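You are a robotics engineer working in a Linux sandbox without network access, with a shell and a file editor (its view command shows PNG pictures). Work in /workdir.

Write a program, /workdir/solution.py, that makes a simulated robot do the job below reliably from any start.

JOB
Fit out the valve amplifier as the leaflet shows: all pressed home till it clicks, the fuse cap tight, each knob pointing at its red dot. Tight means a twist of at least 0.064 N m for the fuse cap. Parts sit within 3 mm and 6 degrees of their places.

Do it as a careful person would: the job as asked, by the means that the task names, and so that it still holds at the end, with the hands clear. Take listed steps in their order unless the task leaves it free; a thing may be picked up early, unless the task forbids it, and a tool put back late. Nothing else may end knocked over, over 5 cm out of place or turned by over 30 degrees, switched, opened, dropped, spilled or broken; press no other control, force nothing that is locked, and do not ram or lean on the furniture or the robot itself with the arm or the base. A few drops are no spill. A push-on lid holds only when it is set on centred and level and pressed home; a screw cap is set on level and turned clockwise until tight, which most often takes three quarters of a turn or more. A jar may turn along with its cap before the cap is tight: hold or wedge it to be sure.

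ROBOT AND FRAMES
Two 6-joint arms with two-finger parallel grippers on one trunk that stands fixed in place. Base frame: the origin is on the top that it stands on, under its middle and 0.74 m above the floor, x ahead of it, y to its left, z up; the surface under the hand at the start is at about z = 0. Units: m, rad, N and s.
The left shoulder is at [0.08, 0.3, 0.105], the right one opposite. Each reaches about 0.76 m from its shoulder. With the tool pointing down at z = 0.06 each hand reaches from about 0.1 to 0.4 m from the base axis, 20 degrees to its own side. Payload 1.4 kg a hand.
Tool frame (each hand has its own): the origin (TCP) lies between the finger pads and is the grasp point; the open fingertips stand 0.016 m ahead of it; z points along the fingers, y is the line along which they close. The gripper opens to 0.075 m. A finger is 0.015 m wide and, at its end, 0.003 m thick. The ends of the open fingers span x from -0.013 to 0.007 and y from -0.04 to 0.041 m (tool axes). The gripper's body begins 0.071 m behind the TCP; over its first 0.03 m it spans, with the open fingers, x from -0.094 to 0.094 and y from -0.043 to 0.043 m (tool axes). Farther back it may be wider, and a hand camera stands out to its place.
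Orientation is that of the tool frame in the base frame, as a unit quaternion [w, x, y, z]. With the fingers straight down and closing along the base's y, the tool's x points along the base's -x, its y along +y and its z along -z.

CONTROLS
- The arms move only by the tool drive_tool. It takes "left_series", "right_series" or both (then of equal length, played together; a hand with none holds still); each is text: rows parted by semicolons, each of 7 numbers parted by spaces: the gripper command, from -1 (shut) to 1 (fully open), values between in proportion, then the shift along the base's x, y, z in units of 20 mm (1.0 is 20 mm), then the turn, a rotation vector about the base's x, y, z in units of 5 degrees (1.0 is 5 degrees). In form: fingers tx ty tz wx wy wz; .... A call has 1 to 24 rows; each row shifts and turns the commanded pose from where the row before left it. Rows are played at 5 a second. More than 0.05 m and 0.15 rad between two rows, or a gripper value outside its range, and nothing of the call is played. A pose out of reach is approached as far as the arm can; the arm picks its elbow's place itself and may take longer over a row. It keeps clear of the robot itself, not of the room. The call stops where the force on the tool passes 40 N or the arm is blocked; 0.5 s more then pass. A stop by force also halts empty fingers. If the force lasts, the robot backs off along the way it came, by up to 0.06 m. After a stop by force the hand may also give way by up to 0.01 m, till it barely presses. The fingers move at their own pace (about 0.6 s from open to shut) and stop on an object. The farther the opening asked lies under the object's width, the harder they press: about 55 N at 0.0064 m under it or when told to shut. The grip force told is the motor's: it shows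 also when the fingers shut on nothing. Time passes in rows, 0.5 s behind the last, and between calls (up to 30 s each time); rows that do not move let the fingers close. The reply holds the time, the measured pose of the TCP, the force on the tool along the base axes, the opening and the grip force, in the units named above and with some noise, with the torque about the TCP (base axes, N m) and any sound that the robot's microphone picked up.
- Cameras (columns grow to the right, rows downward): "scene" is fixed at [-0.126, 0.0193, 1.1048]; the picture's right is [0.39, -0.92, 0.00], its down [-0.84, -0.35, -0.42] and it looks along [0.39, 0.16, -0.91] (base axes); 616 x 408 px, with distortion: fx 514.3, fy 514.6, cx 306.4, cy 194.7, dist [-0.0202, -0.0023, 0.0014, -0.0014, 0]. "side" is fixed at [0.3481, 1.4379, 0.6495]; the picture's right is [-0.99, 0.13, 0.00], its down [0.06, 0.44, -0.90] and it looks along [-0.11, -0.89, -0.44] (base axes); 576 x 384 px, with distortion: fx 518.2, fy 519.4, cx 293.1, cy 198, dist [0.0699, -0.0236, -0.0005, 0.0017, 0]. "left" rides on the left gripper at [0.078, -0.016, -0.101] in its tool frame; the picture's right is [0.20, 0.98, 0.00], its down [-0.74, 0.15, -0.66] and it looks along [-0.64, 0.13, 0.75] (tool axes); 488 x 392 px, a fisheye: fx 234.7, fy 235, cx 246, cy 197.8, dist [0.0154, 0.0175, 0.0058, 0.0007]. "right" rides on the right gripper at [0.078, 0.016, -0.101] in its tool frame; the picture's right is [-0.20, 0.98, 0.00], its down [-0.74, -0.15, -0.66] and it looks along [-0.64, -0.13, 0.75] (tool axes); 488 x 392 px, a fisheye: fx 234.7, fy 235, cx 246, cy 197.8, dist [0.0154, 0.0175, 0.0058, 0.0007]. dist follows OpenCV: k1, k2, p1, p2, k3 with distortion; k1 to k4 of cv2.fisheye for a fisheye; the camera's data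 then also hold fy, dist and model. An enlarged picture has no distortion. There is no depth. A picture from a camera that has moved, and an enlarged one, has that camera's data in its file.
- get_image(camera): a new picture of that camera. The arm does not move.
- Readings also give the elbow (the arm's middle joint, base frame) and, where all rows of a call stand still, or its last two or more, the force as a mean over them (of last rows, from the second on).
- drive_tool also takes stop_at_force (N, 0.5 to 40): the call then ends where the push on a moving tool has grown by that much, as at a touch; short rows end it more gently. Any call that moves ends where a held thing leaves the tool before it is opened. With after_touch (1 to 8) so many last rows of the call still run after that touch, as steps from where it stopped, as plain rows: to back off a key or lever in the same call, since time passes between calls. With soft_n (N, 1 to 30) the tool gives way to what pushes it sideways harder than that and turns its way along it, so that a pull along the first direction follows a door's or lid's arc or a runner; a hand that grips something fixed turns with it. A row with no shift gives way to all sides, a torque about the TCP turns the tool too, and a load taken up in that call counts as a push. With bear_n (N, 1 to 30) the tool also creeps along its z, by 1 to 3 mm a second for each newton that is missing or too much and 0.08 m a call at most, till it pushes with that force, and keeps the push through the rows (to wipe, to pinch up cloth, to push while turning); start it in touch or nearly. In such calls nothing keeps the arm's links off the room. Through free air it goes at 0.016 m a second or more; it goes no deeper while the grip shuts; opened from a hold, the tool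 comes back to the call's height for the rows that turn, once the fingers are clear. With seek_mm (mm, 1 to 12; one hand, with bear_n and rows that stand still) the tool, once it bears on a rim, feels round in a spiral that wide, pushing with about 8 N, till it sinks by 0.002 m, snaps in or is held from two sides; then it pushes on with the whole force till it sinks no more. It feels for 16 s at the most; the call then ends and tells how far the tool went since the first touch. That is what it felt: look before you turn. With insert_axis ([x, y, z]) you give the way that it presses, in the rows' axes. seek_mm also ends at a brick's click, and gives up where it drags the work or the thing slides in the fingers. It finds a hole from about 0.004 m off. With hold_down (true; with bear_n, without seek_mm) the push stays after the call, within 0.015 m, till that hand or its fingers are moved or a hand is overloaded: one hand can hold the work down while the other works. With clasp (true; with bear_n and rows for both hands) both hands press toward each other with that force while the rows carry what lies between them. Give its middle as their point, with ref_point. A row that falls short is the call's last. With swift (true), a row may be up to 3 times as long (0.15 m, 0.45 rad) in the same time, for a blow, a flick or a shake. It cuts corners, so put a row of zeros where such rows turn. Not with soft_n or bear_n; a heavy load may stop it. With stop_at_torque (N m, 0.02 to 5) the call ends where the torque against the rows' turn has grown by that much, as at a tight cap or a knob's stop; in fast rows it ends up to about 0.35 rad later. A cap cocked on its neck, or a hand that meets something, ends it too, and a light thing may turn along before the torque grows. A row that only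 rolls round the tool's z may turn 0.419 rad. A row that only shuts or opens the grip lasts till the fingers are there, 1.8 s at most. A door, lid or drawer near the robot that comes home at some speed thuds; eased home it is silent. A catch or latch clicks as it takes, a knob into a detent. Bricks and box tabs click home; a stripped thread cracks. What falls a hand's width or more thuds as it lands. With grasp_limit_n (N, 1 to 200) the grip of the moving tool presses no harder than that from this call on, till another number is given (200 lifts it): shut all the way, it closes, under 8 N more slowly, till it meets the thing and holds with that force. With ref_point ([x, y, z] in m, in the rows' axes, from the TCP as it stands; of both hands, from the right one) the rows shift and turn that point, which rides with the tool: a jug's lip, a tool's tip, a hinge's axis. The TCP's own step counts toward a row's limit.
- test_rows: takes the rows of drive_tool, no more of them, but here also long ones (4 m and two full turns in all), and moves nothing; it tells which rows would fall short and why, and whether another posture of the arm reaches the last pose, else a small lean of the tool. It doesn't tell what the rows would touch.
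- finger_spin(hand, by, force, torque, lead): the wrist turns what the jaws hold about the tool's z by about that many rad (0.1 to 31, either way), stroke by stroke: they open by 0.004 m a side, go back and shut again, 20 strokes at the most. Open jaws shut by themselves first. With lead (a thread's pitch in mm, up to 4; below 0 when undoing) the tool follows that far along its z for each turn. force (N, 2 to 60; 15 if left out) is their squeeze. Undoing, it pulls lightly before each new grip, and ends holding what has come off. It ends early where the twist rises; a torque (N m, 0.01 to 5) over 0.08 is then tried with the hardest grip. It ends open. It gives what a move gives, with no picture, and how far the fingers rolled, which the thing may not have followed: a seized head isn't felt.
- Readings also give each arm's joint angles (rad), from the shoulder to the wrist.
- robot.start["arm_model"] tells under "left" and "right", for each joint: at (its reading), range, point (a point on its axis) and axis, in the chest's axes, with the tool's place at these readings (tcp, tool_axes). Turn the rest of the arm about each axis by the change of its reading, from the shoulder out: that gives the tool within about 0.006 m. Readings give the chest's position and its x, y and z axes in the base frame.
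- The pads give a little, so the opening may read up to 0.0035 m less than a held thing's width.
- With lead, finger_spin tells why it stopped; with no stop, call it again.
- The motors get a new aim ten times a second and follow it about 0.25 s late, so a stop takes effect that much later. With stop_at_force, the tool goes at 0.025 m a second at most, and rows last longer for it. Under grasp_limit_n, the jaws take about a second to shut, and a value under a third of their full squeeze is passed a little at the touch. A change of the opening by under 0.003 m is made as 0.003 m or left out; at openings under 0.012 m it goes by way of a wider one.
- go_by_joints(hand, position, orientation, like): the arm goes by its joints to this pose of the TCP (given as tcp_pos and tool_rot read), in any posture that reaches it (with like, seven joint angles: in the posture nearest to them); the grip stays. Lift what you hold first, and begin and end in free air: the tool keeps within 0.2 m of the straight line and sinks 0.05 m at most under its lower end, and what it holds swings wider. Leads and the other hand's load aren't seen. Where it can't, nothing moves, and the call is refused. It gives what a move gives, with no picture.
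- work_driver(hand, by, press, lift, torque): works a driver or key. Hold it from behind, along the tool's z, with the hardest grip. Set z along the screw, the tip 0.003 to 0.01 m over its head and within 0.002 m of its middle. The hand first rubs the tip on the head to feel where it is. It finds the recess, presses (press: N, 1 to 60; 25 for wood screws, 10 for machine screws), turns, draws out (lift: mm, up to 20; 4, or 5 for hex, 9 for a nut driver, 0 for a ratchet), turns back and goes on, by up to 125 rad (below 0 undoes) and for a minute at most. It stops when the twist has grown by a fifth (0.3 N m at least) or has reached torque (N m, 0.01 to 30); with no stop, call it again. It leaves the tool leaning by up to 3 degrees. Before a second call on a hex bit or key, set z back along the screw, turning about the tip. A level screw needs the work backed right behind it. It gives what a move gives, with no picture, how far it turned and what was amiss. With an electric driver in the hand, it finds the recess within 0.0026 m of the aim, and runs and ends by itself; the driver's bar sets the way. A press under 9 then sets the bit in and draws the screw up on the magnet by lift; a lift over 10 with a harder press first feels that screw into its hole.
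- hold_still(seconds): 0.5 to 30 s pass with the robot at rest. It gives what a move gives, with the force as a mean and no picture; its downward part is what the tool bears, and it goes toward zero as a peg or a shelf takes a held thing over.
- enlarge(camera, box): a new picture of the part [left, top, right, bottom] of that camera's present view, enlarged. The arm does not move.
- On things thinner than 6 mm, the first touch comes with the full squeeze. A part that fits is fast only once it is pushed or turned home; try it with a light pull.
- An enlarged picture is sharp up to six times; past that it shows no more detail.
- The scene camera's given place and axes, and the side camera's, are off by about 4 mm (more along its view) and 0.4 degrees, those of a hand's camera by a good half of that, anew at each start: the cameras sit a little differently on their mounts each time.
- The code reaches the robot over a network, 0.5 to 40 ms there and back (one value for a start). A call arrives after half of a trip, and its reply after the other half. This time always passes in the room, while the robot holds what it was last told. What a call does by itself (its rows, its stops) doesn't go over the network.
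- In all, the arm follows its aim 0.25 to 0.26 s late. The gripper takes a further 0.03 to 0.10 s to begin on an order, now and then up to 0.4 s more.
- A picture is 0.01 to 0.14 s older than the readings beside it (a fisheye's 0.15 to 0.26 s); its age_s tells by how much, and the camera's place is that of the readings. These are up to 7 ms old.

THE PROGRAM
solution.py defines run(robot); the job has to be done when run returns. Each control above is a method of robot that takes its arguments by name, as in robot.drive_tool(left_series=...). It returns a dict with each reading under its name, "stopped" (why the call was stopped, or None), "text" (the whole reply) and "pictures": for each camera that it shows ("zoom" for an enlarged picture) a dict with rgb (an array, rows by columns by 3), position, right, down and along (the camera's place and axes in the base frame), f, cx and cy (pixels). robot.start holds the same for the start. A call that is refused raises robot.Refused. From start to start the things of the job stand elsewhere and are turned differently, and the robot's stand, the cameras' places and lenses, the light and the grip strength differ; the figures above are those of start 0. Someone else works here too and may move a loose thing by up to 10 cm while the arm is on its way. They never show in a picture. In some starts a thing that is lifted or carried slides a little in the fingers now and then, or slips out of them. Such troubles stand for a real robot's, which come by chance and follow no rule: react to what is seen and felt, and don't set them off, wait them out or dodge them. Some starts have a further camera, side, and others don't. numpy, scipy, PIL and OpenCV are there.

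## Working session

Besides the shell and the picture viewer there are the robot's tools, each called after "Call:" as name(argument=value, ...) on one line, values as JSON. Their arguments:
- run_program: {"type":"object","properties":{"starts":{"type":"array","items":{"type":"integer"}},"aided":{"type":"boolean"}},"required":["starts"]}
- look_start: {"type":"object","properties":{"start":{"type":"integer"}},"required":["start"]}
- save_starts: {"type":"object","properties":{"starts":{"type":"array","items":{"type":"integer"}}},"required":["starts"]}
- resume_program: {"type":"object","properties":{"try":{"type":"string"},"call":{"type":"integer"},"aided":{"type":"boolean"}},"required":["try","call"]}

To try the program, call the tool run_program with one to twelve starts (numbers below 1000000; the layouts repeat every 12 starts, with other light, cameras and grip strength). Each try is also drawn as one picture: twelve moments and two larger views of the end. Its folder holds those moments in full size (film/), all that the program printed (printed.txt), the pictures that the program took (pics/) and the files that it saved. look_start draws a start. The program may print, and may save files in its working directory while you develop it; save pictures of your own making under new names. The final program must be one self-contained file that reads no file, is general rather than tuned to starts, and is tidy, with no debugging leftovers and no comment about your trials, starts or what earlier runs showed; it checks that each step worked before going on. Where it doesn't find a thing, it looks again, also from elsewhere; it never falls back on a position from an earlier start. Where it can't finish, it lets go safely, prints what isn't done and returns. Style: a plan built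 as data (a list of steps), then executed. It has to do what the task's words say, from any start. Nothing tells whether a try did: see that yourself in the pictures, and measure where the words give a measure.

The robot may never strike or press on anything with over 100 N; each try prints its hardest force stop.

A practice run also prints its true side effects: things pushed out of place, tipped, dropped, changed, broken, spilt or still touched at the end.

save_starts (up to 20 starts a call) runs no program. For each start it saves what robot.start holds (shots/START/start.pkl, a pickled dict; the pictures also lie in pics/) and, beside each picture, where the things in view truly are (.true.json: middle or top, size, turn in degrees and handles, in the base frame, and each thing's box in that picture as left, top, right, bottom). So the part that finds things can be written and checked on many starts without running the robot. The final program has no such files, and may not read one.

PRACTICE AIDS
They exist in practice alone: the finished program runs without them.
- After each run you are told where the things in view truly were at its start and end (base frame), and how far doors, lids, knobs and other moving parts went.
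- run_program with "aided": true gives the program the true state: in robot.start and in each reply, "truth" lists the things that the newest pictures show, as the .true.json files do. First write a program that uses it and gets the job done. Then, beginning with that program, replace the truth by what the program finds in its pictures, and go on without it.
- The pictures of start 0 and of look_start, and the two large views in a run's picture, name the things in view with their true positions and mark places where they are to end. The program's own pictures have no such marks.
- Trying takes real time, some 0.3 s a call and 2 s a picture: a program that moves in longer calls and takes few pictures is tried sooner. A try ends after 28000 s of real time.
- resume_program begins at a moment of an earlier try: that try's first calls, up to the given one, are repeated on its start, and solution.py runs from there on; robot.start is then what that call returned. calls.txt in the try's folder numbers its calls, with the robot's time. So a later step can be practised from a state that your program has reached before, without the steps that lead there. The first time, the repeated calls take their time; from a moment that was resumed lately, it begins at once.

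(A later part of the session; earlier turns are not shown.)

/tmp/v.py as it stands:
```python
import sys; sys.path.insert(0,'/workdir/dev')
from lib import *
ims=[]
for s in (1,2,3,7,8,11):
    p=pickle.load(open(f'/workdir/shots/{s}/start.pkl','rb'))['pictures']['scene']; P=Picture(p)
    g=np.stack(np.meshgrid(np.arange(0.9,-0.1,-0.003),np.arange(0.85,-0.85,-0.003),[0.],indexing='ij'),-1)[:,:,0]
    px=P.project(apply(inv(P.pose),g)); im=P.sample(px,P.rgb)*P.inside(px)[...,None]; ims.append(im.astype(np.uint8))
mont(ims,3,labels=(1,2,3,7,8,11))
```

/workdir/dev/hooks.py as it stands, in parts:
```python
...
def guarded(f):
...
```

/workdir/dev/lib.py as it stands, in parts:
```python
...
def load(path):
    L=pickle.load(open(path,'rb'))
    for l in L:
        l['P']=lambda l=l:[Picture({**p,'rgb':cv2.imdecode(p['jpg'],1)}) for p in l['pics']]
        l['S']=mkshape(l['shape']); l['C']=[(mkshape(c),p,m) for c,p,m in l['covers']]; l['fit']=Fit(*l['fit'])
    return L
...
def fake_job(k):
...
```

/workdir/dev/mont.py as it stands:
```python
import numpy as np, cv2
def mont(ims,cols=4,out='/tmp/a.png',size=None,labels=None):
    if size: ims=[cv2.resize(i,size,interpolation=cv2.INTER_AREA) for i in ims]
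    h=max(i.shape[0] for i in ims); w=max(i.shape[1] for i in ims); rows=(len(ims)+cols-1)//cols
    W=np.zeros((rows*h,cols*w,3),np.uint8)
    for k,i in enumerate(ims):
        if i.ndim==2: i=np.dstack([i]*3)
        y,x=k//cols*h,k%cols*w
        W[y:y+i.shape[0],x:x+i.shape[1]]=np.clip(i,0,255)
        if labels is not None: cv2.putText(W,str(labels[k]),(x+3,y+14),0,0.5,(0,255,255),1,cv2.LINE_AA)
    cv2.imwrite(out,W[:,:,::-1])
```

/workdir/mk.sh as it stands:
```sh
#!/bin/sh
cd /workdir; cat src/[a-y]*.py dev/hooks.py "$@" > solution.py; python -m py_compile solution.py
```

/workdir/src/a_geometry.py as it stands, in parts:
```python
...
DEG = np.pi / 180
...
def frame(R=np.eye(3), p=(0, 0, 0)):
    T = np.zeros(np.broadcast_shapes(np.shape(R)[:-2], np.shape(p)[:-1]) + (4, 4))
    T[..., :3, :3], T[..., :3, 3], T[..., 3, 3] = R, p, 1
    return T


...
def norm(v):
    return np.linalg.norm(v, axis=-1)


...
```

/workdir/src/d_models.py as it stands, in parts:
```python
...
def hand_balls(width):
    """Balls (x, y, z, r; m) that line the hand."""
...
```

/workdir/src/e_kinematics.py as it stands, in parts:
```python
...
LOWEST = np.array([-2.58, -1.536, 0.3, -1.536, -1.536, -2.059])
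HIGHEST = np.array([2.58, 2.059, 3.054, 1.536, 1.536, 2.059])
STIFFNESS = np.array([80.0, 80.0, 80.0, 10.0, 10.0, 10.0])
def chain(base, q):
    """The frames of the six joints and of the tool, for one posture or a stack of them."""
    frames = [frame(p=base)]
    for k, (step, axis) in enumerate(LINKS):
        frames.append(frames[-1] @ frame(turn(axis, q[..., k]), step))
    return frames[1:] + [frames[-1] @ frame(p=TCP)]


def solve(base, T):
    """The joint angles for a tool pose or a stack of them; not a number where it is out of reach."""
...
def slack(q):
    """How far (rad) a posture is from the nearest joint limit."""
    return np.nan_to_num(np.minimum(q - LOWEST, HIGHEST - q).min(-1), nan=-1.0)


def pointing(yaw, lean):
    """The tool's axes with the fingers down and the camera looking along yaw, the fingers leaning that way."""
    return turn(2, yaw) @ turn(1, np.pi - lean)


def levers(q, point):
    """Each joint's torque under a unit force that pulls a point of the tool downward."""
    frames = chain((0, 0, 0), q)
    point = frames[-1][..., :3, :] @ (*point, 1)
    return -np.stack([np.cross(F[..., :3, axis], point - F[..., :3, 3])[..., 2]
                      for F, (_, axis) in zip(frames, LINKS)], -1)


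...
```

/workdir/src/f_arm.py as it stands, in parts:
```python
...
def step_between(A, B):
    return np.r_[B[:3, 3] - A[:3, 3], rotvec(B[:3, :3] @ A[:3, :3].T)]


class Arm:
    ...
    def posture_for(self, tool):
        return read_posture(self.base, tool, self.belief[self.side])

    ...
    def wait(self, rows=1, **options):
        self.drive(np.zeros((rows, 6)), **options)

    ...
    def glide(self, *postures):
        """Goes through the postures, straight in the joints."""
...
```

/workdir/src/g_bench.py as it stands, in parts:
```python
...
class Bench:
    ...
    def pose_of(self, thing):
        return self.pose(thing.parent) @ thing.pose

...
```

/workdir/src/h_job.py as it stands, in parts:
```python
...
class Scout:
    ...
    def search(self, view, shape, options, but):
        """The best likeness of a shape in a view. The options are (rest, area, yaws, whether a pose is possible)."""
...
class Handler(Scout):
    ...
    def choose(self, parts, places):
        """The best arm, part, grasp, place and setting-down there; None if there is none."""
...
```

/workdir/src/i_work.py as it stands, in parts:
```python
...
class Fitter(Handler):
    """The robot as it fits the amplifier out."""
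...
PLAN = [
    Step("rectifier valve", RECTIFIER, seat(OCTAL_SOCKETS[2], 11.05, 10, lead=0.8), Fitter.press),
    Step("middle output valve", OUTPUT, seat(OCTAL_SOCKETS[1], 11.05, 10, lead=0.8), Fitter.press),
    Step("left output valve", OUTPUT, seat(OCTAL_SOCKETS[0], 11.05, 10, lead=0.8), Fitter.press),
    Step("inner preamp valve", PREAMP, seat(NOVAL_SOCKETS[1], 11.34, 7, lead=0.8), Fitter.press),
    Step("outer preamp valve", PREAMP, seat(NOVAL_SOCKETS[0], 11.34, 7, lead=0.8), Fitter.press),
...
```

Call:
run_program(starts=[2,5,7], aided=true)

```text
start 2: the program ran to its end; ended at 900 s after 747 calls; force stops 0; side effects: none; picture: runs/022_start2/film.png
truly, at the start (base frame, m): valve amplifier chassis middle [0.302, 0.084, 0.057], turned -99.0 degrees; ceramic fuse middle [0.241, -0.215, 0.024], turned -96.0 degrees; output valve middle [0.185, 0.385, 0.052], turned -90.0 degrees; output valve middle [0.305, 0.385, 0.052], turned -90.0 degrees; rectifier valve middle [0.245, 0.315, 0.056], turned -90.0 degrees; preamp valve middle [0.18, 0.315, 0.042], turned -90.0 degrees; valve shield middle [0.308, -0.164, 0.052], turned -96.0 degrees; preamp valve middle [0.31, 0.315, 0.042], turned -90.0 degrees; valve shield middle [0.297, -0.279, 0.052], turned -96.0 degrees; pointer knob middle [0.185, -0.151, 0.029], turned -96.0 degrees; pointer knob middle [0.179, -0.209, 0.029], turned -96.0 degrees; pointer knob middle [0.173, -0.267, 0.029], turned -96.0 degrees; fuse cap middle [0.235, -0.273, 0.033], turned -96.0 degrees; pilot lens middle [0.247, -0.158, 0.029], turned -96.0 degrees; valve block middle [0.245, 0.35, 0.01], turned -90.0 degrees; red band t-shirt middle [0.377, -0.473, 0.037], its own corners (two of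 the hem, then the upper outer ends) [[0.436, -0.447, 0.001], [0.386, -0.494, 0.001], [0.272, -0.461, 0.006], [0.351, -0.432, 0.001]], the middle of its top edge [0.365, -0.459, 0.076], 16% lying open
truly, at the end (base frame, m): valve amplifier chassis middle [0.302, 0.084, 0.057], turned -99.0 degrees; ceramic fuse middle [0.275, -0.013, 0.075], turned -38.0 degrees; output valve middle [0.185, 0.385, 0.052], turned -90.0 degrees; output valve middle [0.305, 0.385, 0.052], turned -90.0 degrees; rectifier valve middle [0.245, 0.315, 0.056], turned -90.0 degrees; preamp valve middle [0.18, 0.315, 0.042], turned -90.0 degrees; valve shield middle [0.308, -0.164, 0.052], turned -96.0 degrees; preamp valve middle [0.31, 0.315, 0.042], turned -90.0 degrees; valve shield middle [0.297, -0.279, 0.052], turned -96.0 degrees; pointer knob middle [0.257, 0.131, 0.068], turned -98.0 degrees; pointer knob middle [0.248, 0.077, 0.068], turned -99.0 degrees; pointer knob middle [0.221, -0.217, 0.031], turned -96.0 degrees; fuse cap middle [0.275, -0.013, 0.083], turned -69.0 degrees; pilot lens middle [0.23, -0.041, 0.068], turned -9.0 degrees
 right
       fit#161 sight chassis @738 share 0.74 n 1374 step [-1.5 -0.1  0.4] [0.2 0.2 0.2]
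    search() -> like 0.37 right at [ 229. -215.   33.] axis [-0.99  0.12  0.  ]
       fit#162 sight knob 12 @741 share 0.67 n 210 step [ 0.1 -0.3 -0.2] [-0.6  0.  -0. ]
    choose() -> 
    choose() -> 
right knob: the knob can't be reached
 back_off() @741 t 870 cpu 73
    choose() -> 
    choose() -> 
right knob: the knob can't be reached
 back_off() @745 t 882 cpu 74
    choose() -> 
    choose() -> 
right knob: the knob can't be reached
 back_off() @745 t 882 cpu 76
    choose() -> 
    choose() -> 
right knob: the knob can't be reached
 back_off() @745 t 882 cpu 77
    choose() -> 
    choose() -> 
right knob: the knob can't be reached
 back_off() @745 t 882 cpu 78
    choose() -> 
    choose() -> 
right knob: the knob can't be reached
 back_off() @745 t 882 cpu 80
    choose() -> 
    choose() -> 
right knob: the knob can't be reached
Not done: right knob
END calls 747 t 900.0 cpu 81
........................................................................................................................................................................................................................................................................................................................................................................................................................................................................................................................................................................................................................................................................................................................................................................................................................................................................................................................................................................................................................................................................................................................................................................................................................................................................................................................................................................................................................................................................................................................................................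....

start 5: the program ran to its end; ended at 1119 s after 1026 calls; force stops 0; side effects: none; picture: runs/022_start5/film.png
truly, at the start (base frame, m): valve amplifier chassis middle [0.252, 0.278, 0.057], turned -90.0 degrees; output valve middle [0.107, 0.595, 0.015], turned -100.0 degrees; output valve middle [0.305, 0.585, 0.052], turned -90.0 degrees; rectifier valve middle [0.245, 0.515, 0.056], turned -90.0 degrees; preamp valve middle [0.18, 0.515, 0.042], turned -90.0 degrees; valve shield middle [0.313, 0.032, 0.052], turned -85.0 degrees; preamp valve middle [0.31, 0.515, 0.042], turned -90.0 degrees; valve shield middle [0.323, -0.084, 0.052], turned -85.0 degrees; pointer knob middle [0.19, 0.022, 0.029], turned -85.0 degrees; pointer knob middle [0.194, -0.036, 0.029], turned -85.0 degrees; pointer knob middle [0.199, -0.093, 0.029], turned -85.0 degrees; fuse cap middle [0.261, -0.088, 0.033], turned -85.0 degrees; pilot lens middle [0.252, 0.027, 0.029], turned -85.0 degrees; red band t-shirt middle [0.377, -0.272, 0.037], its own corners (two of the hem, then the upper outer ends) [[0.436, -0.247, 0.001], [0.386, -0.294, 0.001], [0.271, -0.261, 0.006], [0.351, -0.232, 0.001]], the middle of its top edge [0.363, -0.254, 0.073], 17% lying open; amplifier leaflet middle [0.534, 0.087, 0.133], turned -92.0 degrees; valve block middle [0.245, 0.55, 0.01], turned -90.0 degrees
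truly, at the end (base frame, m): valve amplifier chassis middle [0.252, 0.278, 0.057], turned -90.0 degrees; output valve middle [0.107, 0.595, 0.015], turned -100.0 degrees; output valve middle [0.305, 0.585, 0.052], turned -90.0 degrees; rectifier valve middle [0.245, 0.515, 0.056], turned -90.0 degrees; preamp valve middle [0.18, 0.515, 0.042], turned -90.0 degrees; valve shield middle [0.313, 0.032, 0.052], turned -85.0 degrees; preamp valve middle [0.31, 0.515, 0.042], turned -90.0 degrees; valve shield middle [0.323, -0.084, 0.052], turned -85.0 degrees; pointer knob middle [0.189, 0.021, 0.029], turned -85.0 degrees; pointer knob middle [0.194, -0.036, 0.029], turned -85.0 degrees; pointer knob middle [0.199, -0.093, 0.029], turned -85.0 degrees; fuse cap middle [0.239, 0.178, 0.083], turned -15.0 degrees; pilot lens middle [0.199, 0.143, 0.068], turned -15.0 degrees; valve block middle [0.245, 0.55, 0.01], turned -90.0 degrees
 [-0.1  0.  -0.1] [-0.1  0.2  0.1]
       fit#226 watch knob @1005 share 0.61 n 290 step [-0.1  0.  -0.1] [-0.1  0.2  0.1]
   watch([left knob cost 2.3 lean 1 on parts board]) -> [ 1.7 -0.5 15.7] tilt [-0.2 -0.1] yaw 0.2 inhand [ 0.   0.  -0.1] [-0.1 -0.   0.1] w 23.5
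       fit#227 sight parts board @1012 share 0.71 n 782 step [-0.   0.3  0.2] [0.  0.1 0.1]
       fit#228 watch knob @1012 share 0.61 n 292 step [-0.1 -0.1  0.1] [ 0.   0.2 -0. ]
       fit#229 watch knob @1012 share 0.62 n 292 step [-0.1 -0.1  0.1] [ 0.   0.2 -0. ]
   watch([left knob cost 2.3 lean 1 on parts board]) -> [-0.5  0.2  4.2] tilt [0.1 0. ] yaw -0.3 inhand [ 0. -0. -0.] [-0.  -0.1  0. ] w 23.5
     push 2 @1017 [ 0.5  0.2 -0.1] tilt [0.2 0. ] yaw 0.0 F [-0.14, 0.25, 0.58]
     push 2 @1018 [ 0.3 -0.1 -0.3] tilt [0.1 0. ] yaw 0.0 F [0.14, 0.04, 3.63]
     push 2.5 @1019 [-0.  -0.1 -0.3] tilt [ 0.2 -0.1] yaw -0.1 F [-0.49, 0.76, 1.72]
Not done: left knob, middle knob, right knob
END calls 1026 t 1118.5 cpu 92
............................................................................................................................................................................................................................................................................................................................................................................................................................................................................................................................................................................................................................................................................................................................................................................................................................................................................................................................................................................................................................................................................................................................................................................................................................................................................................................................................................................................................................................................................................................................................................

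start 7: the program ran to its end; ended at 240 s after 162 calls; force stops 0; side effects: none; picture: runs/022_start7/film.png
truly, at the start (base frame, m): valve amplifier chassis middle [0.24, 0.085, 0.057], turned 79.0 degrees; ceramic fuse middle [0.283, -0.254, 0.024], turned -87.0 degrees; output valve middle [0.161, 0.449, 0.015], turned 72.0 degrees; output valve middle [0.305, 0.385, 0.052], turned -90.0 degrees; rectifier valve middle [0.245, 0.315, 0.056], turned -90.0 degrees; preamp valve middle [0.18, 0.315, 0.042], turned -90.0 degrees; valve shield middle [0.342, -0.193, 0.052], turned -87.0 degrees; preamp valve middle [0.31, 0.315, 0.042], turned -90.0 degrees; valve shield middle [0.347, -0.309, 0.052], turned -87.0 degrees; pointer knob middle [0.218, -0.2, 0.029], turned -87.0 degrees; pointer knob middle [0.221, -0.258, 0.029], turned -87.0 degrees; pointer knob middle [0.224, -0.315, 0.029], turned -87.0 degrees; fuse cap middle [0.286, -0.312, 0.033], turned -87.0 degrees; pilot lens middle [0.28, -0.197, 0.029], turned -87.0 degrees; amplifier parts board middle [0.283, -0.254, 0.01], turned -87.0 degrees; valve block middle [0.245, 0.35, 0.01], turned -90.0 degrees
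truly, at the end (base frame, m): valve amplifier chassis middle [0.24, 0.085, 0.057], turned 79.0 degrees; ceramic fuse middle [0.271, 0.181, 0.075], turned -28.0 degrees; output valve middle [0.161, 0.449, 0.015], turned 72.0 degrees; output valve middle [0.305, 0.385, 0.052], turned -90.0 degrees; rectifier valve middle [0.245, 0.315, 0.056], turned -90.0 degrees; preamp valve middle [0.18, 0.315, 0.042], turned -90.0 degrees; valve shield middle [0.342, -0.193, 0.052], turned -87.0 degrees; preamp valve middle [0.31, 0.315, 0.042], turned -90.0 degrees; valve shield middle [0.347, -0.309, 0.052], turned -87.0 degrees; pointer knob middle [0.218, -0.2, 0.029], turned -87.0 degrees; pointer knob middle [0.221, -0.258, 0.029], turned -87.0 degrees; pointer knob middle [0.224, -0.316, 0.029], turned -87.0 degrees; fuse cap middle [0.285, -0.312, 0.033], turned -87.0 degrees; pilot lens middle [0.28, -0.197, 0.029], turned -87.0 degrees
02 step [ 0.6 -0.3 -0.2] [-0.4 -1.2  0. ]
    gauge(right, fuse) -> 1 [ 0.6 -0.3 -0.2] [-0.4 -1.2  0. ]
   inspect([right fuse cost 3.2 lean 27 on chassis]) ->  TRUE [ 0.2 -0.1] z -0 tilt 0 yaw -107
carry_out(fuse cap) @137 t 202 cpu 53
    choose() -> 
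fuse cap: the fuse cap can't be reached
 back_off() @137 t 202 cpu 53
    choose() -> 
fuse cap: the fuse cap can't be reached
 back_off() @141 t 206 cpu 53
    choose() -> 
fuse cap: the fuse cap can't be reached
 back_off() @144 t 210 cpu 53
    choose() -> 
fuse cap: the fuse cap can't be reached
 back_off() @147 t 213 cpu 53
    choose() -> 
fuse cap: the fuse cap can't be reached
 back_off() @150 t 217 cpu 53
    choose() -> 
fuse cap: the fuse cap can't be reached
 back_off() @153 t 220 cpu 53
    choose() -> 
fuse cap: the fuse cap can't be reached
 back_off() @156 t 223 cpu 53
    choose() -> 
fuse cap: the fuse cap can't be reached
Not done: fuse cap, pilot lens, left knob, middle knob, right knob
END calls 162 t 240.5 cpu 54
............................................................................................................................................................................................................................................................................................................................................................................................................................................................................................................................................................................................................................................................................................................................................................................................................................................................................................................................................................................................................................................................................................................................................................................................................................................................................................................................................................................................................................................................................................................................................................
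```

```bash
cd /workdir; for s in 2 5 7; do echo == $s; python dev/v.py runs/022_start$s | cut -c1-330 | awk '!seen[$0]++' | head -40; done
```

```text
== 2
 locate:chassis (0.43 scene) locate:board (0.42 scene) locate:block (0.28 scene) locate:leaflet (0.57 scene) 
fuse@28: look_over:board 0.74 0.89 0.64 0.82 0.94 0.00 0.82 0.80 look_over:block 0.68 0.58 0.61 0.57 0.49 take(r c4.2 l0) fit~~ g0.64 [-0.5 -0.2 0. ] [-1. 0.6 0. ]  TRUE [0. 0.5] z -0 tilt 0 yaw 61 P0.68 B0.48 s0.42 C0.71 w0.54
fuse cap@131: take(r c4.1 l0) fit~~ 22 18 12 34 20 14 30 32 -2 28 10 26 2 18 122 80 192 g0.58 [0.3 0.6 1. ] [ 0.4 -0.2 0. ]  TRUE [0. 0.5] z -0 tilt 0 yaw 30 P0.71 s0.58 C0.67 w0.52
pilot lens@457: take(r c6.9 l0) fit~~~~ snap>10 g0.64 [-0.7 0.1 -0.3] [-0.1 -0.1 -0. ]  TRUE [-0.3 0.4] z -1 tilt 0 yaw 90 P0.69 s0.54 C0.54 w0.69
left knob@540: take(l c4.2 l10) fit~ snap>14 g0.61 [ 0.1 0.1 -0.1] [0.1 0.2 2. ]  TRUE [0.6 0.2] z -1 tilt 0 yaw 1 P0.63 s0.59 C0.66 w0.61
middle knob@621: take(r c3.9 l10) fit~ snap>18 g0.63 [ 0. 0.2 -0.3] [-0.1 0.1 0.4]  TRUE [ 0.4 -0.2] z -1 tilt 0 yaw 0 P0.69 s0.61 C0.68 w0.65
right knob@701: take(r c4.0 l0) P0.71 s0.67
   >> !717 drive_tool ["right hand out of reach, approached as far as the arm can: row 1 (row 1: the arm would meet the robot's body; short by 0.004 m and 0.0 rad)"]
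   ... 
   >> !718 drive_tool ["right hand out of reach, approached as far as the arm can: row 1 (row 1: the arm would meet the robot's body; short by 0.004 m and 0.0 rad)"]
   >> !719 drive_tool ["right hand out of reach, approached as far as the arm can: row 1 (row 1: the arm would meet the robot's body; short by 0.004 m and 0.0 rad)"]
   ... P0.73 s0.67
   >> !723 drive_tool ["right hand out of reach, approached as far as the arm can: row 1 (row 1: the arm would meet the robot's body; short by 0.005 m and 0.0 rad)"]
   >> !724 drive_tool ["right hand out of reach, approached as far as the arm can: row 1 (row 1: the arm would meet the robot's body; short by 0.006 m and 0.0 rad)"]
   >> !725 drive_tool ["right hand out of reach, approached as far as the arm can: row 1 (row 1: the arm would meet the robot's body; short by 0.007 m and 0.0 rad)"]
   >> !726 drive_tool ["right hand out of reach, approached as far as the arm can: row 1 (row 1: the arm would meet the robot's body; short by 0.006 m and 0.0 rad)"]
   ... fit 
   >> !731 drive_tool ['stopped in row 5 (right hand): the held thing left the tool; the commanded pose is now the measured one']
   >> right knob: the right arm was stopped: stopped in row 5 (right hand): the held thing left the tool; the commanded pose is now the measured one
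   ... back_off lose:knob hunt:knob (0.37 right) C0.74 s0.67
   >> choose() ->
   >> right knob: the knob can't be reached
   ... back_off 
   >> Not done: right knob
   >> END calls 747 t 900.0 cpu 81
== 5
 locate:chassis (0.40 scene) locate:board (0.39 scene) locate:block (0.13 scene) (0.24 side) locate:leaflet (0.60 scene) 
fuse@31: look_over:board 0.76 0.67 0.75 0.85 0.96 0.84 0.83 0.81 look_over:block 0.08 lose:valve 0.73 0.73 0.51 0.66 hunt:valve (0.25 left) take(l c4.5 l0) fit~ g0.62 [ 0.5 -0.2 0. ] [-1.3 -1.1 0. ]  TRUE [ 0. -0.] z -0 tilt 0 yaw -45 P0.62 B0.44 s0.49 C0.69 w0.51
fuse cap@135: take(l c6.3 l0) fit~ 12 20 14 18 10 0 16 26 8 8 32 16 28 10 190 134 g0.60 [-0.4 0.1 0.1] [ 0.1 0.9 -0. ]  TRUE [ 0. -1.] z -0 tilt 0 yaw 75 P0.70 s0.57 C0.67 w0.56
pilot lens@443: take(l c7.1 l0) fit snap>16 g0.64 [-0.7 -0.6 0.9] [ 0.1 0.3 -0. ]  TRUE [ 0. -1.] z -1 tilt 0 yaw 75 P0.66 s0.44 C0.69 w0.80
left knob@508: take(l c3.5 l0) fit P0.68 s0.62 C0.69 w0.64
   >> left knob: the knob does not click home
   ... back_off 
   >> !591 drive_tool ['left hand out of reach, approached as far as the arm can: row 8 (row 8: joint 4 at its end (1 is at the shoulder); short by 0.004 m and 0.0 rad)']
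   ... fit C0.70 w0.63
   >> !649 drive_tool ['left hand out of reach, approached as far as the arm can: row 9 (row 9: joint 4 at its end (1 is at the shoulder); short by 0.003 m and 0.0 rad)']
   ... fit~ C0.69 w0.64
   ... back_off fit C0.70 w0.63
   ... back_off fit~ C0.69 w0.63
   >> !885 drive_tool ['left hand out of reach, approached as far as the arm can: row 9 (row 9: joint 4 at its end (1 is at the shoulder); short by 0.007 m and 0.0 rad)']
   ... fit C0.69 w0.64
   >> !939 drive_tool ['left hand out of reach, approached as far as the arm can: row 9 (row 9: joint 4 at its end (1 is at the shoulder); short by 0.006 m and 0.0 rad)']
   ... fit C0.69 w0.63
   ... back_off put_down P0.69 w0.60
   >> Not done: left knob, middle knob, right knob
   ... 
   >> END calls 1026 t 1118.5 cpu 92
== 7
 locate:chassis (0.41 scene) locate:board (0.37 scene) locate:block (0.21 scene) locate:leaflet (0.56 scene) 
fuse@28: look_over:board 0.77 0.88 0.63 0.84 0.88 0.80 0.73 0.67 look_over:block locate:block P0.63 B0.32
   >> [0.4  0.51]]) @44 t 71 cpu 30
   ... (0.21 scene) 0.06 lose:valve 0.52 0.37 0.55 0.42 hunt:valve (0.30 left) take(r c4.9 l30) fit~ g0.61 [ 0.6 -0.3 -0.2] [-0.4 -1.2 0. ]  TRUE [ 0.2 -0.1] z -0 tilt 0 yaw -107 B0.33 s0.43 P0.60 C0.62 w0.53
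fuse cap@137: 
   >> choose() ->
   ... 
   >> fuse cap: the fuse cap can't be reached
   ... back_off 
   >> Not done: fuse cap, pilot lens, left knob, middle knob, right knob
   >> END calls 162 t 240.5 cpu 54
```

```bash
cd /workdir && python dev/v.py runs/022_start5 528 575 | grep -v "^ fit#" | cut -c1-150; python dev/v.py runs/022_start2 60 131 | grep push | tail -12 | cut -c1-120
```

```text
 fit(knob, left knob) @535 t 626 cpu 68
 choose() -> [left knob cost 1.2 lean 0 on chassis]
 watch -> [11.9 -0.8 90. ] tilt [-0.1 -1.8] yaw -0.1 inhand [-0.1 0.2 0.2] [-0.3 0.1 -0.1] w 23.5 TRUE [ 1. 12.] z 89 tilt 2 yaw 0
 choose() -> [left knob cost 1.3 lean 0 on chassis]
 watch -> [ 0.7 1.1 24.7] tilt [-0.2 0.2] yaw -0.0 inhand [-0. 0.1 -0.2] [-0.1 -0. 0. ] w 23.5 TRUE [-1. 1.] z 25 tilt 0 yaw 0
 watch -> [-1. 0.7 15.6] tilt [0.3 0. ] yaw 0.0 inhand [-0. 0.1 -0.2] [-0. -0. -0.1] w 23.5 TRUE [-1. -1.] z 15 tilt 0 yaw 0
 push 2 @555 [ 2.4 -0.7 11.9] tilt [-0. -0.4] yaw 0.1 F [0.33, 0.76, 0.49]
 push 2 @556 [ 0.5 -0.3 10.2] tilt [-0.2 -0.3] yaw -0.0 F [0.78, 0.12, 0.47]
 push 2 @557 [ 0.3 -0.1 8.5] tilt [-0. -0.4] yaw -0.0 F [0.38, 0.06, 0.02]
 push 2 @558 [0.5 0.3 6.9] tilt [-0.2 -0.4] yaw -0.2 F [-0.08, 0.22, 0.2]
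 push 2 @559 [0.5 0.4 5.7] tilt [-0.1 -0.4] yaw -0.2 F [0.02, -0.34, 0.25]
 push 2 @560 [0.3 0.4 5.6] tilt [-0.1 -0.4] yaw -0.2 F [0.26, 0.06, -0.34]
 push 2.5 @561 [ 0. -0.6 5.2] tilt [-0.1 -0.4] yaw -0.0 F [0.73, 0.13, 0.13]
 watch -> [0.1 0.1 5.2] tilt [-0. -0.3] yaw 0.2 inhand [-0. 0.1 -0.1] [ 0. 0.1 -0.1] w 23.5 TRUE [0. 0.] z 5 tilt 0 yaw 0
 push 2 @565 [ 0.1 -0.3 5.3] tilt [-0. -0.2] yaw 0.1 F [-0.16, 1.07, -0.01]
 watch -> [ 0.1 -0.1 5.3] tilt [-0. -0.2] yaw 0.2 inhand [-0. 0. -0.1] [-0. 0.1 -0. ] w 23.5 TRUE [0. 0.] z 5 tilt 1 yaw 0
 push 2 @569 [ 0.1 -0.1 5.3] tilt [ 0. -0.2] yaw 0.2 F [0.41, 0.8, 0.23]
 push 4 @570 [0.4 0.1 3.8] tilt [ 0. -0.3] yaw 0.2 F [0.74, 0.6, 0.45]
 push 6 @571 [ 0.6 -0. 0.3] tilt [ 0.1 -0.1] yaw 0.0 F [-0.28, 0.68, 1.63]
 push 8 @572 [0.7 0. 0. ] tilt [ 0.1 -0.2] yaw 0.0 F [0.23, 0.47, 6.89]
 push 10 @573 [ 0.7 0. -0.2] tilt [ 0.1 -0.2] yaw 0.0 F [0.64, 0.57, 9.56]
 push 12 @574 [ 0.7 0. -0.1] tilt [ 0.1 -0.2] yaw 0.0 F [0.82, 0.41, 9.11]
 push 14 @575 [ 0.7 -0. -0.1] tilt [ 0.1 -0.2] yaw 0.0 F [0.39, 0.69, 8.98]
 push 2 @112 [0.4 0.5 1. ] tilt [-0.7 0.1] yaw 60.0 F [0.17, 0.25, 2.85]
 push 2 @113 [0.3 0.5 0.9] tilt [-0.5 0. ] yaw 60.0 F [0.47, 0.57, 2.42]
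 push 2.5 @114 [0.3 0.6 0.9] tilt [-0.5 0. ] yaw 60.0 F [0.57, 0.54, 3.78]
 push 4 @115 [0.1 0.4 0.4] tilt [-0.5 0.1] yaw 59.9 F [-0.58, -0.68, 3.52]
 push 7 @116 [-0.3 0. -0.1] tilt [-0.6 0.3] yaw 60.1 F [-0.42, 0.0, 6.76]
 push 10 @117 [-0.6 -0. -0.6] tilt [-0.5 0. ] yaw 60.1 F [-0.48, 0.36, 9.17]
 push 13 @118 [-0.6 -0. -1.1] tilt [-0.7 0.2] yaw 60.1 F [-0.46, 0.2, 12.21]
 push 16 @119 [-1.1 -0.1 -1.6] tilt [-0.7 0.2] yaw 60.1 F [-0.73, -0.07, 15.29]
 push 19 @120 [-0.5 -1. -2. ] tilt [-0.8 -0.1] yaw 60.0 F [-0.99, -0.29, 18.0]
 push 22 @121 [-0.7 -0.9 -2.4] tilt [-0.8 -0.1] yaw 60.0 F [-0.75, -0.26, 20.96]
 push 25 @122 [-2.1 -2. -4.5] tilt [-1.2 0.1] yaw 60.1 F [-1.17, -0.31, 22.84]
 push 12 @123 [ 0.3 -0.5 -1.5] tilt [-0.5 -0.5] yaw 60.2 F [-0.6, 0.62, 14.04]
```

```bash
cd /workdir && python dev/v.py runs/022_start5 576 592 | grep -v "^ fit#" | cut -c1-150; sed -n '570,580p' runs/022_start5/calls.txt | cut -c1-260;  python dev/v.py runs/022_start2 585 621 | grep -E "push|snap" | tail -14 | cut -c1-120
```

```text
 push 16 @576 [ 0.7 -0. -0.1] tilt [ 0.1 -0.2] yaw 0.0 F [0.19, 0.43, 9.53]
 push 18 @577 [ 0.7 -0. -0.1] tilt [ 0.1 -0.2] yaw 0.0 F [0.81, 0.15, 8.89]
 push 20 @578 [ 0.7 -0.1 -0.1] tilt [ 0.2 -0.2] yaw 0.0 F [0.62, 0.43, 9.07]
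 push 22 @579 [ 0.7 -0.1 -0.1] tilt [ 0.2 -0.2] yaw -0.0 F [0.96, 0.02, 8.93]
 push 24 @580 [ 0.7 -0.1 -0.1] tilt [ 0.2 -0.2] yaw -0.0 F [0.81, 0.41, 9.05]
 push 26 @581 [ 0.7 -0.1 -0.1] tilt [ 0.2 -0.2] yaw -0.0 F [0.92, -0.02, 9.13]
 push 28 @582 [ 0.7 -0.1 -0.1] tilt [ 0.2 -0.2] yaw -0.0 F [0.5, 0.66, 9.15]
 push 30 @583 [ 0.7 -0.1 -0.1] tilt [ 0.2 -0.2] yaw -0.0 F [0.62, 0.29, 8.84]
 push 32 @584 [ 0.6 -0.1 -0.1] tilt [ 0.2 -0.2] yaw -0.0 F [0.87, 0.16, 9.01]
 push 34 @585 [ 0.6 -0.2 -0.1] tilt [ 0.2 -0.2] yaw -0.0 F [0.72, 0.38, 9.22]
 push 36 @586 [ 0.6 -0.2 -0.1] tilt [ 0.2 -0.2] yaw -0.0 F [0.67, 0.6, 8.95]
 push 37 @587 [ 0.6 -0.2 -0.1] tilt [ 0.2 -0.2] yaw -0.0 F [0.34, 0.58, 9.16]
 push 18.5 @588 [-0.2 0.6 7.1] tilt [ 0. -0.5] yaw 0.1 F [-0.01, -0.27, -0.45]
left knob: the knob does not click home
 back_off() @588 t 677 cpu 71
 !591 drive_tool ['left hand out of reach, approached as far as the arm can: row 8 (row 8: joint 4 at its end (1 is at the shoulder); short by 0.004 m
 fit(knob, left knob) @591 t 683 cpu 71
 choose() -> [left knob cost 1.3 lean 0 on chassis]
570 655.5 s drive_tool
571 656.6 s drive_tool
572 658.0 s drive_tool
573 659.1 s drive_tool
574 660.3 s drive_tool
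575 661.5 s drive_tool
576 662.6 s drive_tool
577 663.8 s drive_tool
578 664.9 s drive_tool
579 666.1 s drive_tool
580 667.2 s drive_tool
 push 2 @595 [ 0.3 -0.6 0.5] tilt [-0.4 0.4] yaw 0.1 F [-0.18, -0.01, 1.04]
 push 2 @596 [ 0.2 -0.6 0.3] tilt [-0.4 0.3] yaw 0.1 F [0.56, -0.46, 3.03]
 push 2.5 @597 [ 0.4 -0.5 0.2] tilt [-0.4 0.3] yaw 0.1 F [0.16, -0.51, 4.03]
 push 2 @601 [ 0.4 -0.3 0.8] tilt [-0.5 0.4] yaw 0.1 F [-0.75, -0.11, 1.99]
 push 2 @605 [ 0.4 -0.4 0.9] tilt [-0.5 0.4] yaw 0.2 F [-0.4, -0.16, 1.87]
 push 4 @606 [ 0.1 -0.8 0.8] tilt [-0.5 0.3] yaw 0.1 F [-0.49, 0.25, 4.35]
 push 6 @607 [ 0.2 -0.5 0.5] tilt [-0.6 0.4] yaw -0.0 F [-0.95, 0.32, 6.11]
 push 8 @608 [-0.2 -1. 0.6] tilt [-0.6 0.4] yaw -0.0 F [-0.17, -0.36, 7.61]
 push 10 @609 [-0.3 -1. 0.5] tilt [-0.6 0.4] yaw -0.1 F [0.02, -0.2, 9.78]
 push 12 @610 [-0.7 -1.3 0.3] tilt [-0.7 0.2] yaw -0.2 F [-0.36, 0.54, 11.63]
 push 14 @611 [-0.6 -1.1 0. ] tilt [-0.6 0.3] yaw -0.1 F [-0.75, 0.45, 13.45]
 !612 drive_tool ['heard: snap']
 push 16 @612 [-0.8 -0.6 -1.1] tilt [-0.6 0.3] yaw -0.2 F [-0.9, -0.28, 15.63]
 push 8 @613 [-0.4 -0.5 -0.8] tilt [-0.2 0.2] yaw -0.6 F [-0.64, -0.33, 8.77]
```

```bash
cd /workdir && cat > dev/x9.py <<'E'
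def explore(robot):
    job=Fitter(robot); rng=np.random.default_rng(1); D=[]; raw=robot._r
    for arm in job.arms: arm.glide(np.r_[arm.q[0],0,1.45,1.45,0,0]); arm.glide(arm.parked)
    for arm in job.arms:
        arm.glide(np.array([0,0.1,1.75,1.3,0,0])); arm.wait(3); A=arm.reading
        n=0
        while n<700:
            r=rng.uniform(0.07,0.24); a=rng.uniform(-1.7,1.7); z=rng.uniform(0.02,0.2)
            T=frame(pointing(rng.uniform(-np.pi,np.pi),rng.choice([0,0,10,20,30,-10,-20,45,60])*DEG),arm.base*(1,1,0)+(r*np.cos(a),r*np.sin(a),z))
            q=solve(arm.base,T)
            if slack(q)<-0.03: continue
            n+=1
            poses=chain(arm.base,np.linspace(arm.q,q,13))[-1]
            rows=';'.join(' '.join(f'{v:.4f}' for v in (0.2,*s[:3]/0.02,*s[3:]/(5*DEG))) for s in (step_between(P,Q) for P,Q in zip(poses,poses[1:])))
            try: rep=raw.test_rows(**{arm.side+'_series':rows})
            except raw.Refused as e: rep={'text':'REFUSED '+str(e)}
            D.append((arm.side,arm.q,q,rep['text']))
    pickle.dump(D,open('D.pkl','wb'))
run=guarded(explore)
E
./mk.sh dev/x9.py; cd dev; python - <<'E'
from lib import *
job=fake_job(5); arm=job.arms[0]; part=job.bench.parts[10]
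w=job.choose([part],[PLAN[10].place]); q=w.arm.posture_for(job.bench.pose_of(w.place)@w.setting)
print(w.arm.side,q,LOWEST,HIGHEST,25*levers(q,(0,0,0))/STIFFNESS)
E
```

```text
left [ 0.0975 -0.3249  2.2653  1.2057 -0.0015  0.0974] [-2.58  -1.536  0.3   -1.536 -1.536 -2.059] [2.58  2.059 3.054 1.536 1.536 2.059] [-0.      0.0378  0.0641 -0.1122  0.0113 -0.0001]
```

Call:
run_program(starts=[2], aided=true)

```text
start 2: the program ran to its end; ended at 76 s after 1408 calls; force stops 0; side effects: none; picture: runs/023_start2/film.png
truly, at the start (base frame, m): valve amplifier chassis middle [0.302, 0.084, 0.057], turned -99.0 degrees; ceramic fuse middle [0.241, -0.215, 0.024], turned -96.0 degrees; output valve middle [0.185, 0.385, 0.052], turned -90.0 degrees; output valve middle [0.305, 0.385, 0.052], turned -90.0 degrees; rectifier valve middle [0.245, 0.315, 0.056], turned -90.0 degrees; preamp valve middle [0.18, 0.315, 0.042], turned -90.0 degrees; valve shield middle [0.308, -0.164, 0.052], turned -96.0 degrees; preamp valve middle [0.31, 0.315, 0.042], turned -90.0 degrees; valve shield middle [0.297, -0.279, 0.052], turned -96.0 degrees; pointer knob middle [0.185, -0.151, 0.029], turned -96.0 degrees; pointer knob middle [0.179, -0.209, 0.029], turned -96.0 degrees; pointer knob middle [0.173, -0.267, 0.029], turned -96.0 degrees; fuse cap middle [0.235, -0.273, 0.033], turned -96.0 degrees; pilot lens middle [0.247, -0.158, 0.029], turned -96.0 degrees; valve block middle [0.245, 0.35, 0.01], turned -90.0 degrees; red band t-shirt middle [0.377, -0.473, 0.037], its own corners (two of the hem, then the upper outer ends) [[0.436, -0.447, 0.001], [0.386, -0.494, 0.001], [0.272, -0.461, 0.006], [0.351, -0.432, 0.001]], the middle of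 its top edge [0.365, -0.459, 0.076], 16% lying open
truly, at the end (base frame, m): valve amplifier chassis middle [0.302, 0.084, 0.057], turned -99.0 degrees; ceramic fuse middle [0.241, -0.215, 0.024], turned -96.0 degrees; output valve middle [0.185, 0.385, 0.052], turned -90.0 degrees; output valve middle [0.305, 0.385, 0.052], turned -90.0 degrees; rectifier valve middle [0.245, 0.315, 0.056], turned -90.0 degrees; preamp valve middle [0.18, 0.315, 0.042], turned -90.0 degrees; valve shield middle [0.308, -0.164, 0.052], turned -96.0 degrees; preamp valve middle [0.31, 0.315, 0.042], turned -90.0 degrees; valve shield middle [0.297, -0.279, 0.052], turned -96.0 degrees; pointer knob middle [0.185, -0.151, 0.029], turned -96.0 degrees; pointer knob middle [0.179, -0.209, 0.029], turned -96.0 degrees; pointer knob middle [0.173, -0.267, 0.029], turned -96.0 degrees; fuse cap middle [0.235, -0.273, 0.033], turned -96.0 degrees; pilot lens middle [0.247, -0.158, 0.029], turned -96.0 degrees; valve block middle [0.245, 0.35, 0.01], turned -90.0 degrees; amplifier parts board middle [0.241, -0.215, 0.01], turned -96.0 degrees
END calls 8 t 51.0 cpu 4
............................................................................................................................................................................................................................................................................................................................................................................................................................................................................................................................................................................................................................................................................................................................................................................................................................................................................................................................................................................................................................................................................................................................................................................................................................................................................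................................................................................................................................................................................................................................................................................
```

```bash
cd /workdir/dev && cat > c1.py <<'E'
from lib import *
import collections
D=pickle.load(open('../runs/023_start2/D.pkl','rb'))
print(collections.Counter(re.sub(r'[-\d.]+','#',d[3])[:230] for d in D).most_common(8))
for d in [d for d in D if 'body' in d[3]][:3]: print(d[2],d[3][:600])
E
python c1.py
```

```text
[('every row is in reach', 1026), ("right hand would fall short: row # (row #: the arm would meet the robot's body; short by # m and # rad; no clear posture reaches the last pose from here; it does with the tool turned by [#, #, #] rad about the base axes)", 36), ("right hand would fall short: row #, #, # (row #: the arm would meet the robot's body; short by # m and # rad; no clear posture reaches the last pose from here)", 34), ("left hand would fall short: row # (row #: the arm would meet the robot's body; short by # m and # rad; no clear posture reaches the last pose from here; it does with the tool turned by [#, #, #] rad about the base axes)", 33), ("left hand would fall short: row #, # (row #: the arm would meet the robot's body; short by # m and # rad; no clear posture reaches the last pose from here)", 25), ("right hand would fall short: row #, # (row #: the arm would meet the robot's body; short by # m and # rad; no clear posture reaches the last pose from here)", 25), ('left hand would fall short: row # (row #: joint # at its end (# is at the shoulder); short by # m and # rad; no clear posture reaches the last pose from here; it does with the tool turned by [#, #, #] rad about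 the base axes)', 24), ("left hand would fall short: row #, #, # (row #: the arm would meet the robot's body; short by # m and # rad; no clear posture reaches the last pose from here)", 23)]
[ 0.5544 -1.1249  2.7652  1.1238  0.7065  1.0226] left hand would fall short: row 7, 8, 9, 10, 11, 12 (row 7: the arm would meet the robot's body; short by 0.003 m and 0.017 rad; no clear posture reaches the last pose from here; it does with the tool turned by [0.0, 0.454, -0.262] rad about the base axes)
[ 1.0256 -0.6522  2.5087  1.1985 -0.1517 -1.0492] left hand would fall short: row 11, 12 (row 11: the arm would meet the robot's body; short by 0.003 m and 0.035 rad; no clear posture reaches the last pose from here; it does with the tool turned by [-0.244, 0.454, 0.087] rad about the base axes)
[ 0.569  -0.8905  2.4564  1.0522  0.0127  0.022 ] left hand would fall short: row 10, 11, 12 (row 10: the arm would meet the robot's body; short by 0.003 m and 0.017 rad; no clear posture reaches the last pose from here; it does with the tool turned by [-0.14, 0.227, 0.0] rad about the base axes)
```

```bash
cd /workdir/dev && cat > c1.py <<'E'
from lib import *
import collections
D=pickle.load(open('../runs/023_start2/D.pkl','rb'))
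Q=[];Y=[];SG=[]
for side,q0,q,text in D:
    qs=np.linspace(q0,q,13)[1:]
    if 'every row' in text: Q+=list(qs[6:]); Y+=[0]*6; SG+=[side]*6; continue
    m=re.search(r'short: row ([\d, ]+) \(row (\d+): (.*?);',text)
    if not m: print(text[:200]); continue
    rows=[int(x) for x in m[1].split(',')]
    if 'body' in m[3]:
        for k in range(max(rows[0]-4,0),12):
            if k+1 in rows or k+1<rows[0]: Q.append(qs[k]); Y.append(int(k+1 in rows)); SG.append(side)
    else: 
        if slack(q)>0.0: print(q.round(2),text[:140])
Q=np.array(Q);Y=np.array(Y);print(len(Y),Y.sum())
pickle.dump((Q,Y,SG),open('/tmp/qy.pkl','wb'))
F=chain(np.array([0,0,0.105]),Q); T=F[-1]
def pts(balls): return np.einsum('nij,pj->npi',T[:,:3,:3],balls[:,:3])+T[:,None,:3,3]
def seg(P,a,b):
    d=b-a; t=np.clip(((P-a[:,None])*d[:,None]).sum(-1)/(d*d).sum(-1)[:,None],0,1); return norm(P-a[:,None]-t[...,None]*d[:,None])
B=hand_balls(0.045); P=pts(B); n=len(Q)
post=(seg(P,np.tile((0,0,0.),(n,1)),np.tile((0,0,0.105),(n,1)))-B[:,3]); upper=(seg(P,F[1][:,:3,3],F[2][:,:3,3])-B[:,3])
f1,f2=post.min(1),upper.min(1)
for lo in np.arange(0.02,0.15,0.01):
    print('%.2f'%lo,' '.join('%3d/%-4d'%((Y[m]==1).sum(),m.sum()) if m.any() else '   .    ' for m in ((f1>lo)&(f1<=lo+.01)&(f2>l2)&(f2<=l2+.01) for l2 in np.arange(0.02,0.14,0.01))))
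E
python c1.py | tail -40
```

```text
7968 813
0.02   6/6      1/1       .        .        .        .        .        .        .        .        .        .    
0.03  36/47     9/10     1/1      2/2       .        .        .        .        .        .        .        .    
0.04  70/81    46/57     2/2      1/1       .        .        .        .        .        .        .        .    
0.05   6/17    97/129   33/57     2/4       .       1/1       .        .        .        .        .        .    
0.06  12/24    12/31   113/184   33/67     4/4       .        .        .        .        .        .        .    
0.07   8/11     5/30     2/51    53/205    6/62     2/4      0/1       .        .        .        .        .    
0.08   3/7      1/26     0/52     2/60    14/230    2/53     0/2      0/2       .        .        .        .    
0.09    .       1/23     1/37     1/79     3/71     5/265    1/62     0/2       .        .        .        .    
0.10    .       0/6      0/36     0/47     0/83     0/101    3/271    1/41      .        .        .        .    
0.11    .        .       0/11     0/48     0/55     1/92     0/106    2/243    0/35     0/1       .        .    
0.12    .        .        .       0/24     0/54     0/76     0/102    1/94     0/247    0/29     0/1       .    
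0.13    .        .        .        .       0/40     0/60     0/89     0/118    0/93     0/236    0/14      .    
0.14    .        .        .        .       0/10     0/53     0/72     0/99     0/100    0/86     0/227    0/16  
```

```bash
cd /workdir/dev && cat > c2.py <<'E'
from lib import *
from scipy.optimize import minimize
Q,Y,SG=pickle.load(open('/tmp/qy.pkl','rb'))
F=chain(np.array([0,0,0.105]),Q); T=F[-1]
B=hand_balls(0.045); P=np.einsum('nij,pj->npi',T[:,:3,:3],B[:,:3])+T[:,None,:3,3]
d=np.hypot(P[...,0],P[...,1])-B[:,3]
# by camera azimuth (q6) and pan
r=np.hypot(T[:,0,3],T[:,1,3]); pit=np.arccos(-T[:,2,2])
for name,v,edges in (('q6',abs(Q[:,5]),np.arange(0,2.2,0.35)),('pan',Q[:,0],np.arange(-2.1,2.2,0.6)),('z',T[:,2,3],np.arange(0.02,0.22,0.03))):
    for a,b in zip(edges,edges[1:]):
        m=(v>=a)&(v<b); f=d.min(1)
        if (Y[m]==1).sum()>3: print(name,'%.2f'%a,'hit f1 pct',np.percentile(f[m&(Y==1)],[50,90,100]).round(3),'free',np.percentile(f[m&(Y==0)],[0,1,5]).round(3),(Y[m]==1).sum())
far=np.flatnonzero((Y==1)&(d.min(1)>0.085))
for i in far[:25]: print(SG[i],Q[i].round(2),T[i,:3,3].round(3),B[np.argmin(d[i])].round(3),P[i,np.argmin(d[i])].round(3))
E
python c2.py
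```

```text
q6 0.00 hit f1 pct [0.013 0.043 0.111] free [-0.015 -0.009  0.007] 150
q6 0.35 hit f1 pct [0.037 0.064 0.167] free [-0.005  0.008  0.026] 173
q6 0.70 hit f1 pct [0.045 0.067 0.167] free [0.    0.026 0.055] 200
q6 1.05 hit f1 pct [0.048 0.07  0.165] free [-0.007  0.058  0.07 ] 145
q6 1.40 hit f1 pct [0.052 0.081 0.158] free [0.036 0.061 0.077] 98
q6 1.75 hit f1 pct [0.048 0.08  0.165] free [0.047 0.059 0.073] 47
pan -2.10 hit f1 pct [0.046 0.144 0.167] free [-0.006 -0.005  0.011] 64
pan -1.50 hit f1 pct [0.039 0.07  0.105] free [-0.013 -0.005  0.02 ] 137
pan -0.90 hit f1 pct [0.039 0.062 0.101] free [-0.014  0.003  0.03 ] 154
pan -0.30 hit f1 pct [0.039 0.06  0.078] free [-0.012  0.004  0.031] 125
pan 0.30 hit f1 pct [0.036 0.062 0.08 ] free [-0.015  0.007  0.032] 140
pan 0.90 hit f1 pct [0.045 0.069 0.097] free [-0.014  0.005  0.027] 125
pan 1.50 hit f1 pct [0.051 0.109 0.167] free [0.007 0.009 0.017] 59
z 0.02 hit f1 pct [0.045 0.081 0.167] free [0.003 0.028 0.054] 197
z 0.05 hit f1 pct [0.04  0.069 0.152] free [-0.005  0.021  0.043] 306
z 0.08 hit f1 pct [0.037 0.06  0.165] free [-0.013  0.009  0.036] 227
z 0.11 hit f1 pct [0.037 0.056 0.167] free [-0.015 -0.     0.025] 75
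z 0.14 hit f1 pct [0.    0.032 0.061] free [-0.014 -0.007  0.011] 7
left [-1.84 -0.08  2.31  1.11 -0.49 -1.96] [-0.012 -0.204  0.027] [-0.059  0.046 -0.05   0.   ] [ 0.011 -0.156  0.1  ]
left [-0.87 -0.45  2.39  1.33  0.46  1.7 ] [ 0.055 -0.122  0.069] [-0.003 -0.046 -0.05   0.   ] [ 0.049 -0.074  0.118]
left [-1.54 -0.41  2.55  1.   -0.16  1.48] [ 0.074 -0.15   0.035] [-0.048 -0.046 -0.06   0.   ] [ 0.013 -0.109  0.086]
left [-1.68 -0.45  2.62  0.97 -0.17  1.62] [ 0.056 -0.152  0.025] [-0.07  -0.046 -0.06   0.   ] [-0.015 -0.094  0.072]
left [-1.61  0.11  2.09  1.04 -0.11  0.69] [ 0.036 -0.227  0.039] [ 0.085 -0.017 -0.11   0.019] [ 0.068 -0.163  0.16 ]
left [-1.78  0.11  2.12  1.01 -0.12  0.76] [ 0.003 -0.227  0.032] [ 0.085 -0.017 -0.11   0.019] [ 0.048 -0.175  0.154]
left [-1.94  0.11  2.16  0.99 -0.13  0.83] [-0.028 -0.224  0.026] [ 0.085 -0.017 -0.11   0.019] [ 0.026 -0.184  0.149]
left [-0.96 -0.4   2.55  1.01  0.16 -1.35] [ 0.025 -0.155  0.033] [-0.025  0.046 -0.06   0.   ] [ 0.039 -0.098  0.088]
left [-1.04 -0.45  2.62  0.99  0.17 -1.47] [ 0.005 -0.151  0.023] [-0.048  0.046 -0.06   0.   ] [ 0.037 -0.085  0.074]
left [-0.76 -0.38  2.63  0.98  0.78  1.7 ] [ 0.04  -0.157  0.021] [ 0.008 -0.046 -0.06   0.   ] [ 0.046 -0.09   0.058]
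left [-1.92 -0.19  2.21  1.16 -0.32  1.33] [ 0.021 -0.217  0.094] [-0.025 -0.046 -0.06   0.   ] [-0.016 -0.164  0.141]
left [-2.09 -0.22  2.25  1.15 -0.35  1.45] [-0.012 -0.217  0.092] [-0.059 -0.046 -0.06   0.   ] [-0.063 -0.145  0.128]
left [-1.6  -0.14  2.35  0.93  0.    1.78] [ 0.036 -0.226  0.029] [-0.092 -0.046 -0.05   0.   ] [-0.042 -0.159  0.079]
left [ 1.29 -0.43  2.39  1.18 -0.    0.87] [0.003 0.134 0.067] [ 0.085 -0.017 -0.11   0.019] [-0.067  0.084  0.177]
left [-1.43 -0.36  2.37  1.3  -0.36 -1.52] [ 0.035 -0.127  0.061] [ 0.008  0.046 -0.05   0.   ] [ 0.008 -0.092  0.113]
right [ 1.82 -0.1   2.33  0.96  0.16 -1.23] [0.016 0.211 0.036] [ 0.008  0.046 -0.06   0.   ] [0.01  0.164 0.095]
right [ 1.98 -0.12  2.38  0.93  0.17 -1.34] [-0.015  0.208  0.028] [-0.014  0.046 -0.06   0.   ] [-0.03   0.158  0.085]
right [ 1.63  0.07  1.82  1.41  0.06 -0.37] [0.014 0.211 0.119] [ 0.085  0.017 -0.11   0.019] [0.026 0.145 0.242]
right [ 1.67  0.23  1.71  1.5   0.17 -0.49] [0.027 0.226 0.117] [ 0.085  0.017 -0.11   0.019] [0.038 0.182 0.249]
right [-1.18 -0.45  2.57  0.96 -0.16 -1.17] [ 0.043 -0.14   0.021] [ 0.008  0.046 -0.06   0.   ] [ 0.025 -0.093  0.079]
right [ 1.03 -0.42  2.54  1.02  0.    0.95] [0.035 0.127 0.029] [ 0.008 -0.046 -0.05   0.   ] [0.031 0.08  0.079]
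right [ 1.09 -0.46  2.51  1.07  0.16  1.35] [0.052 0.134 0.036] [ 0.008 -0.046 -0.05   0.   ] [0.025 0.094 0.085]
right [ 1.18 -0.51  2.58  1.05  0.17  1.47] [0.038 0.131 0.024] [-0.014 -0.046 -0.06   0.   ] [0.028 0.085 0.086]
right [-1.39 -0.44  2.57  0.94  0.34  1.35] [ 0.013 -0.156  0.021] [ 0.008 -0.046 -0.06   0.   ] [ 0.021 -0.102  0.075]
right [-1.67 -0.37  2.51  0.92  0.16  1.12] [-0.003 -0.164  0.024] [ 0.008 -0.046 -0.06   0.   ] [-0.001 -0.114  0.081]/workdir/dev/c2.py:8: RuntimeWarning: invalid value encountered in arccos
  r=np.hypot(T[:,0,3],T[:,1,3]); pit=np.arccos(-T[:,2,2])
```

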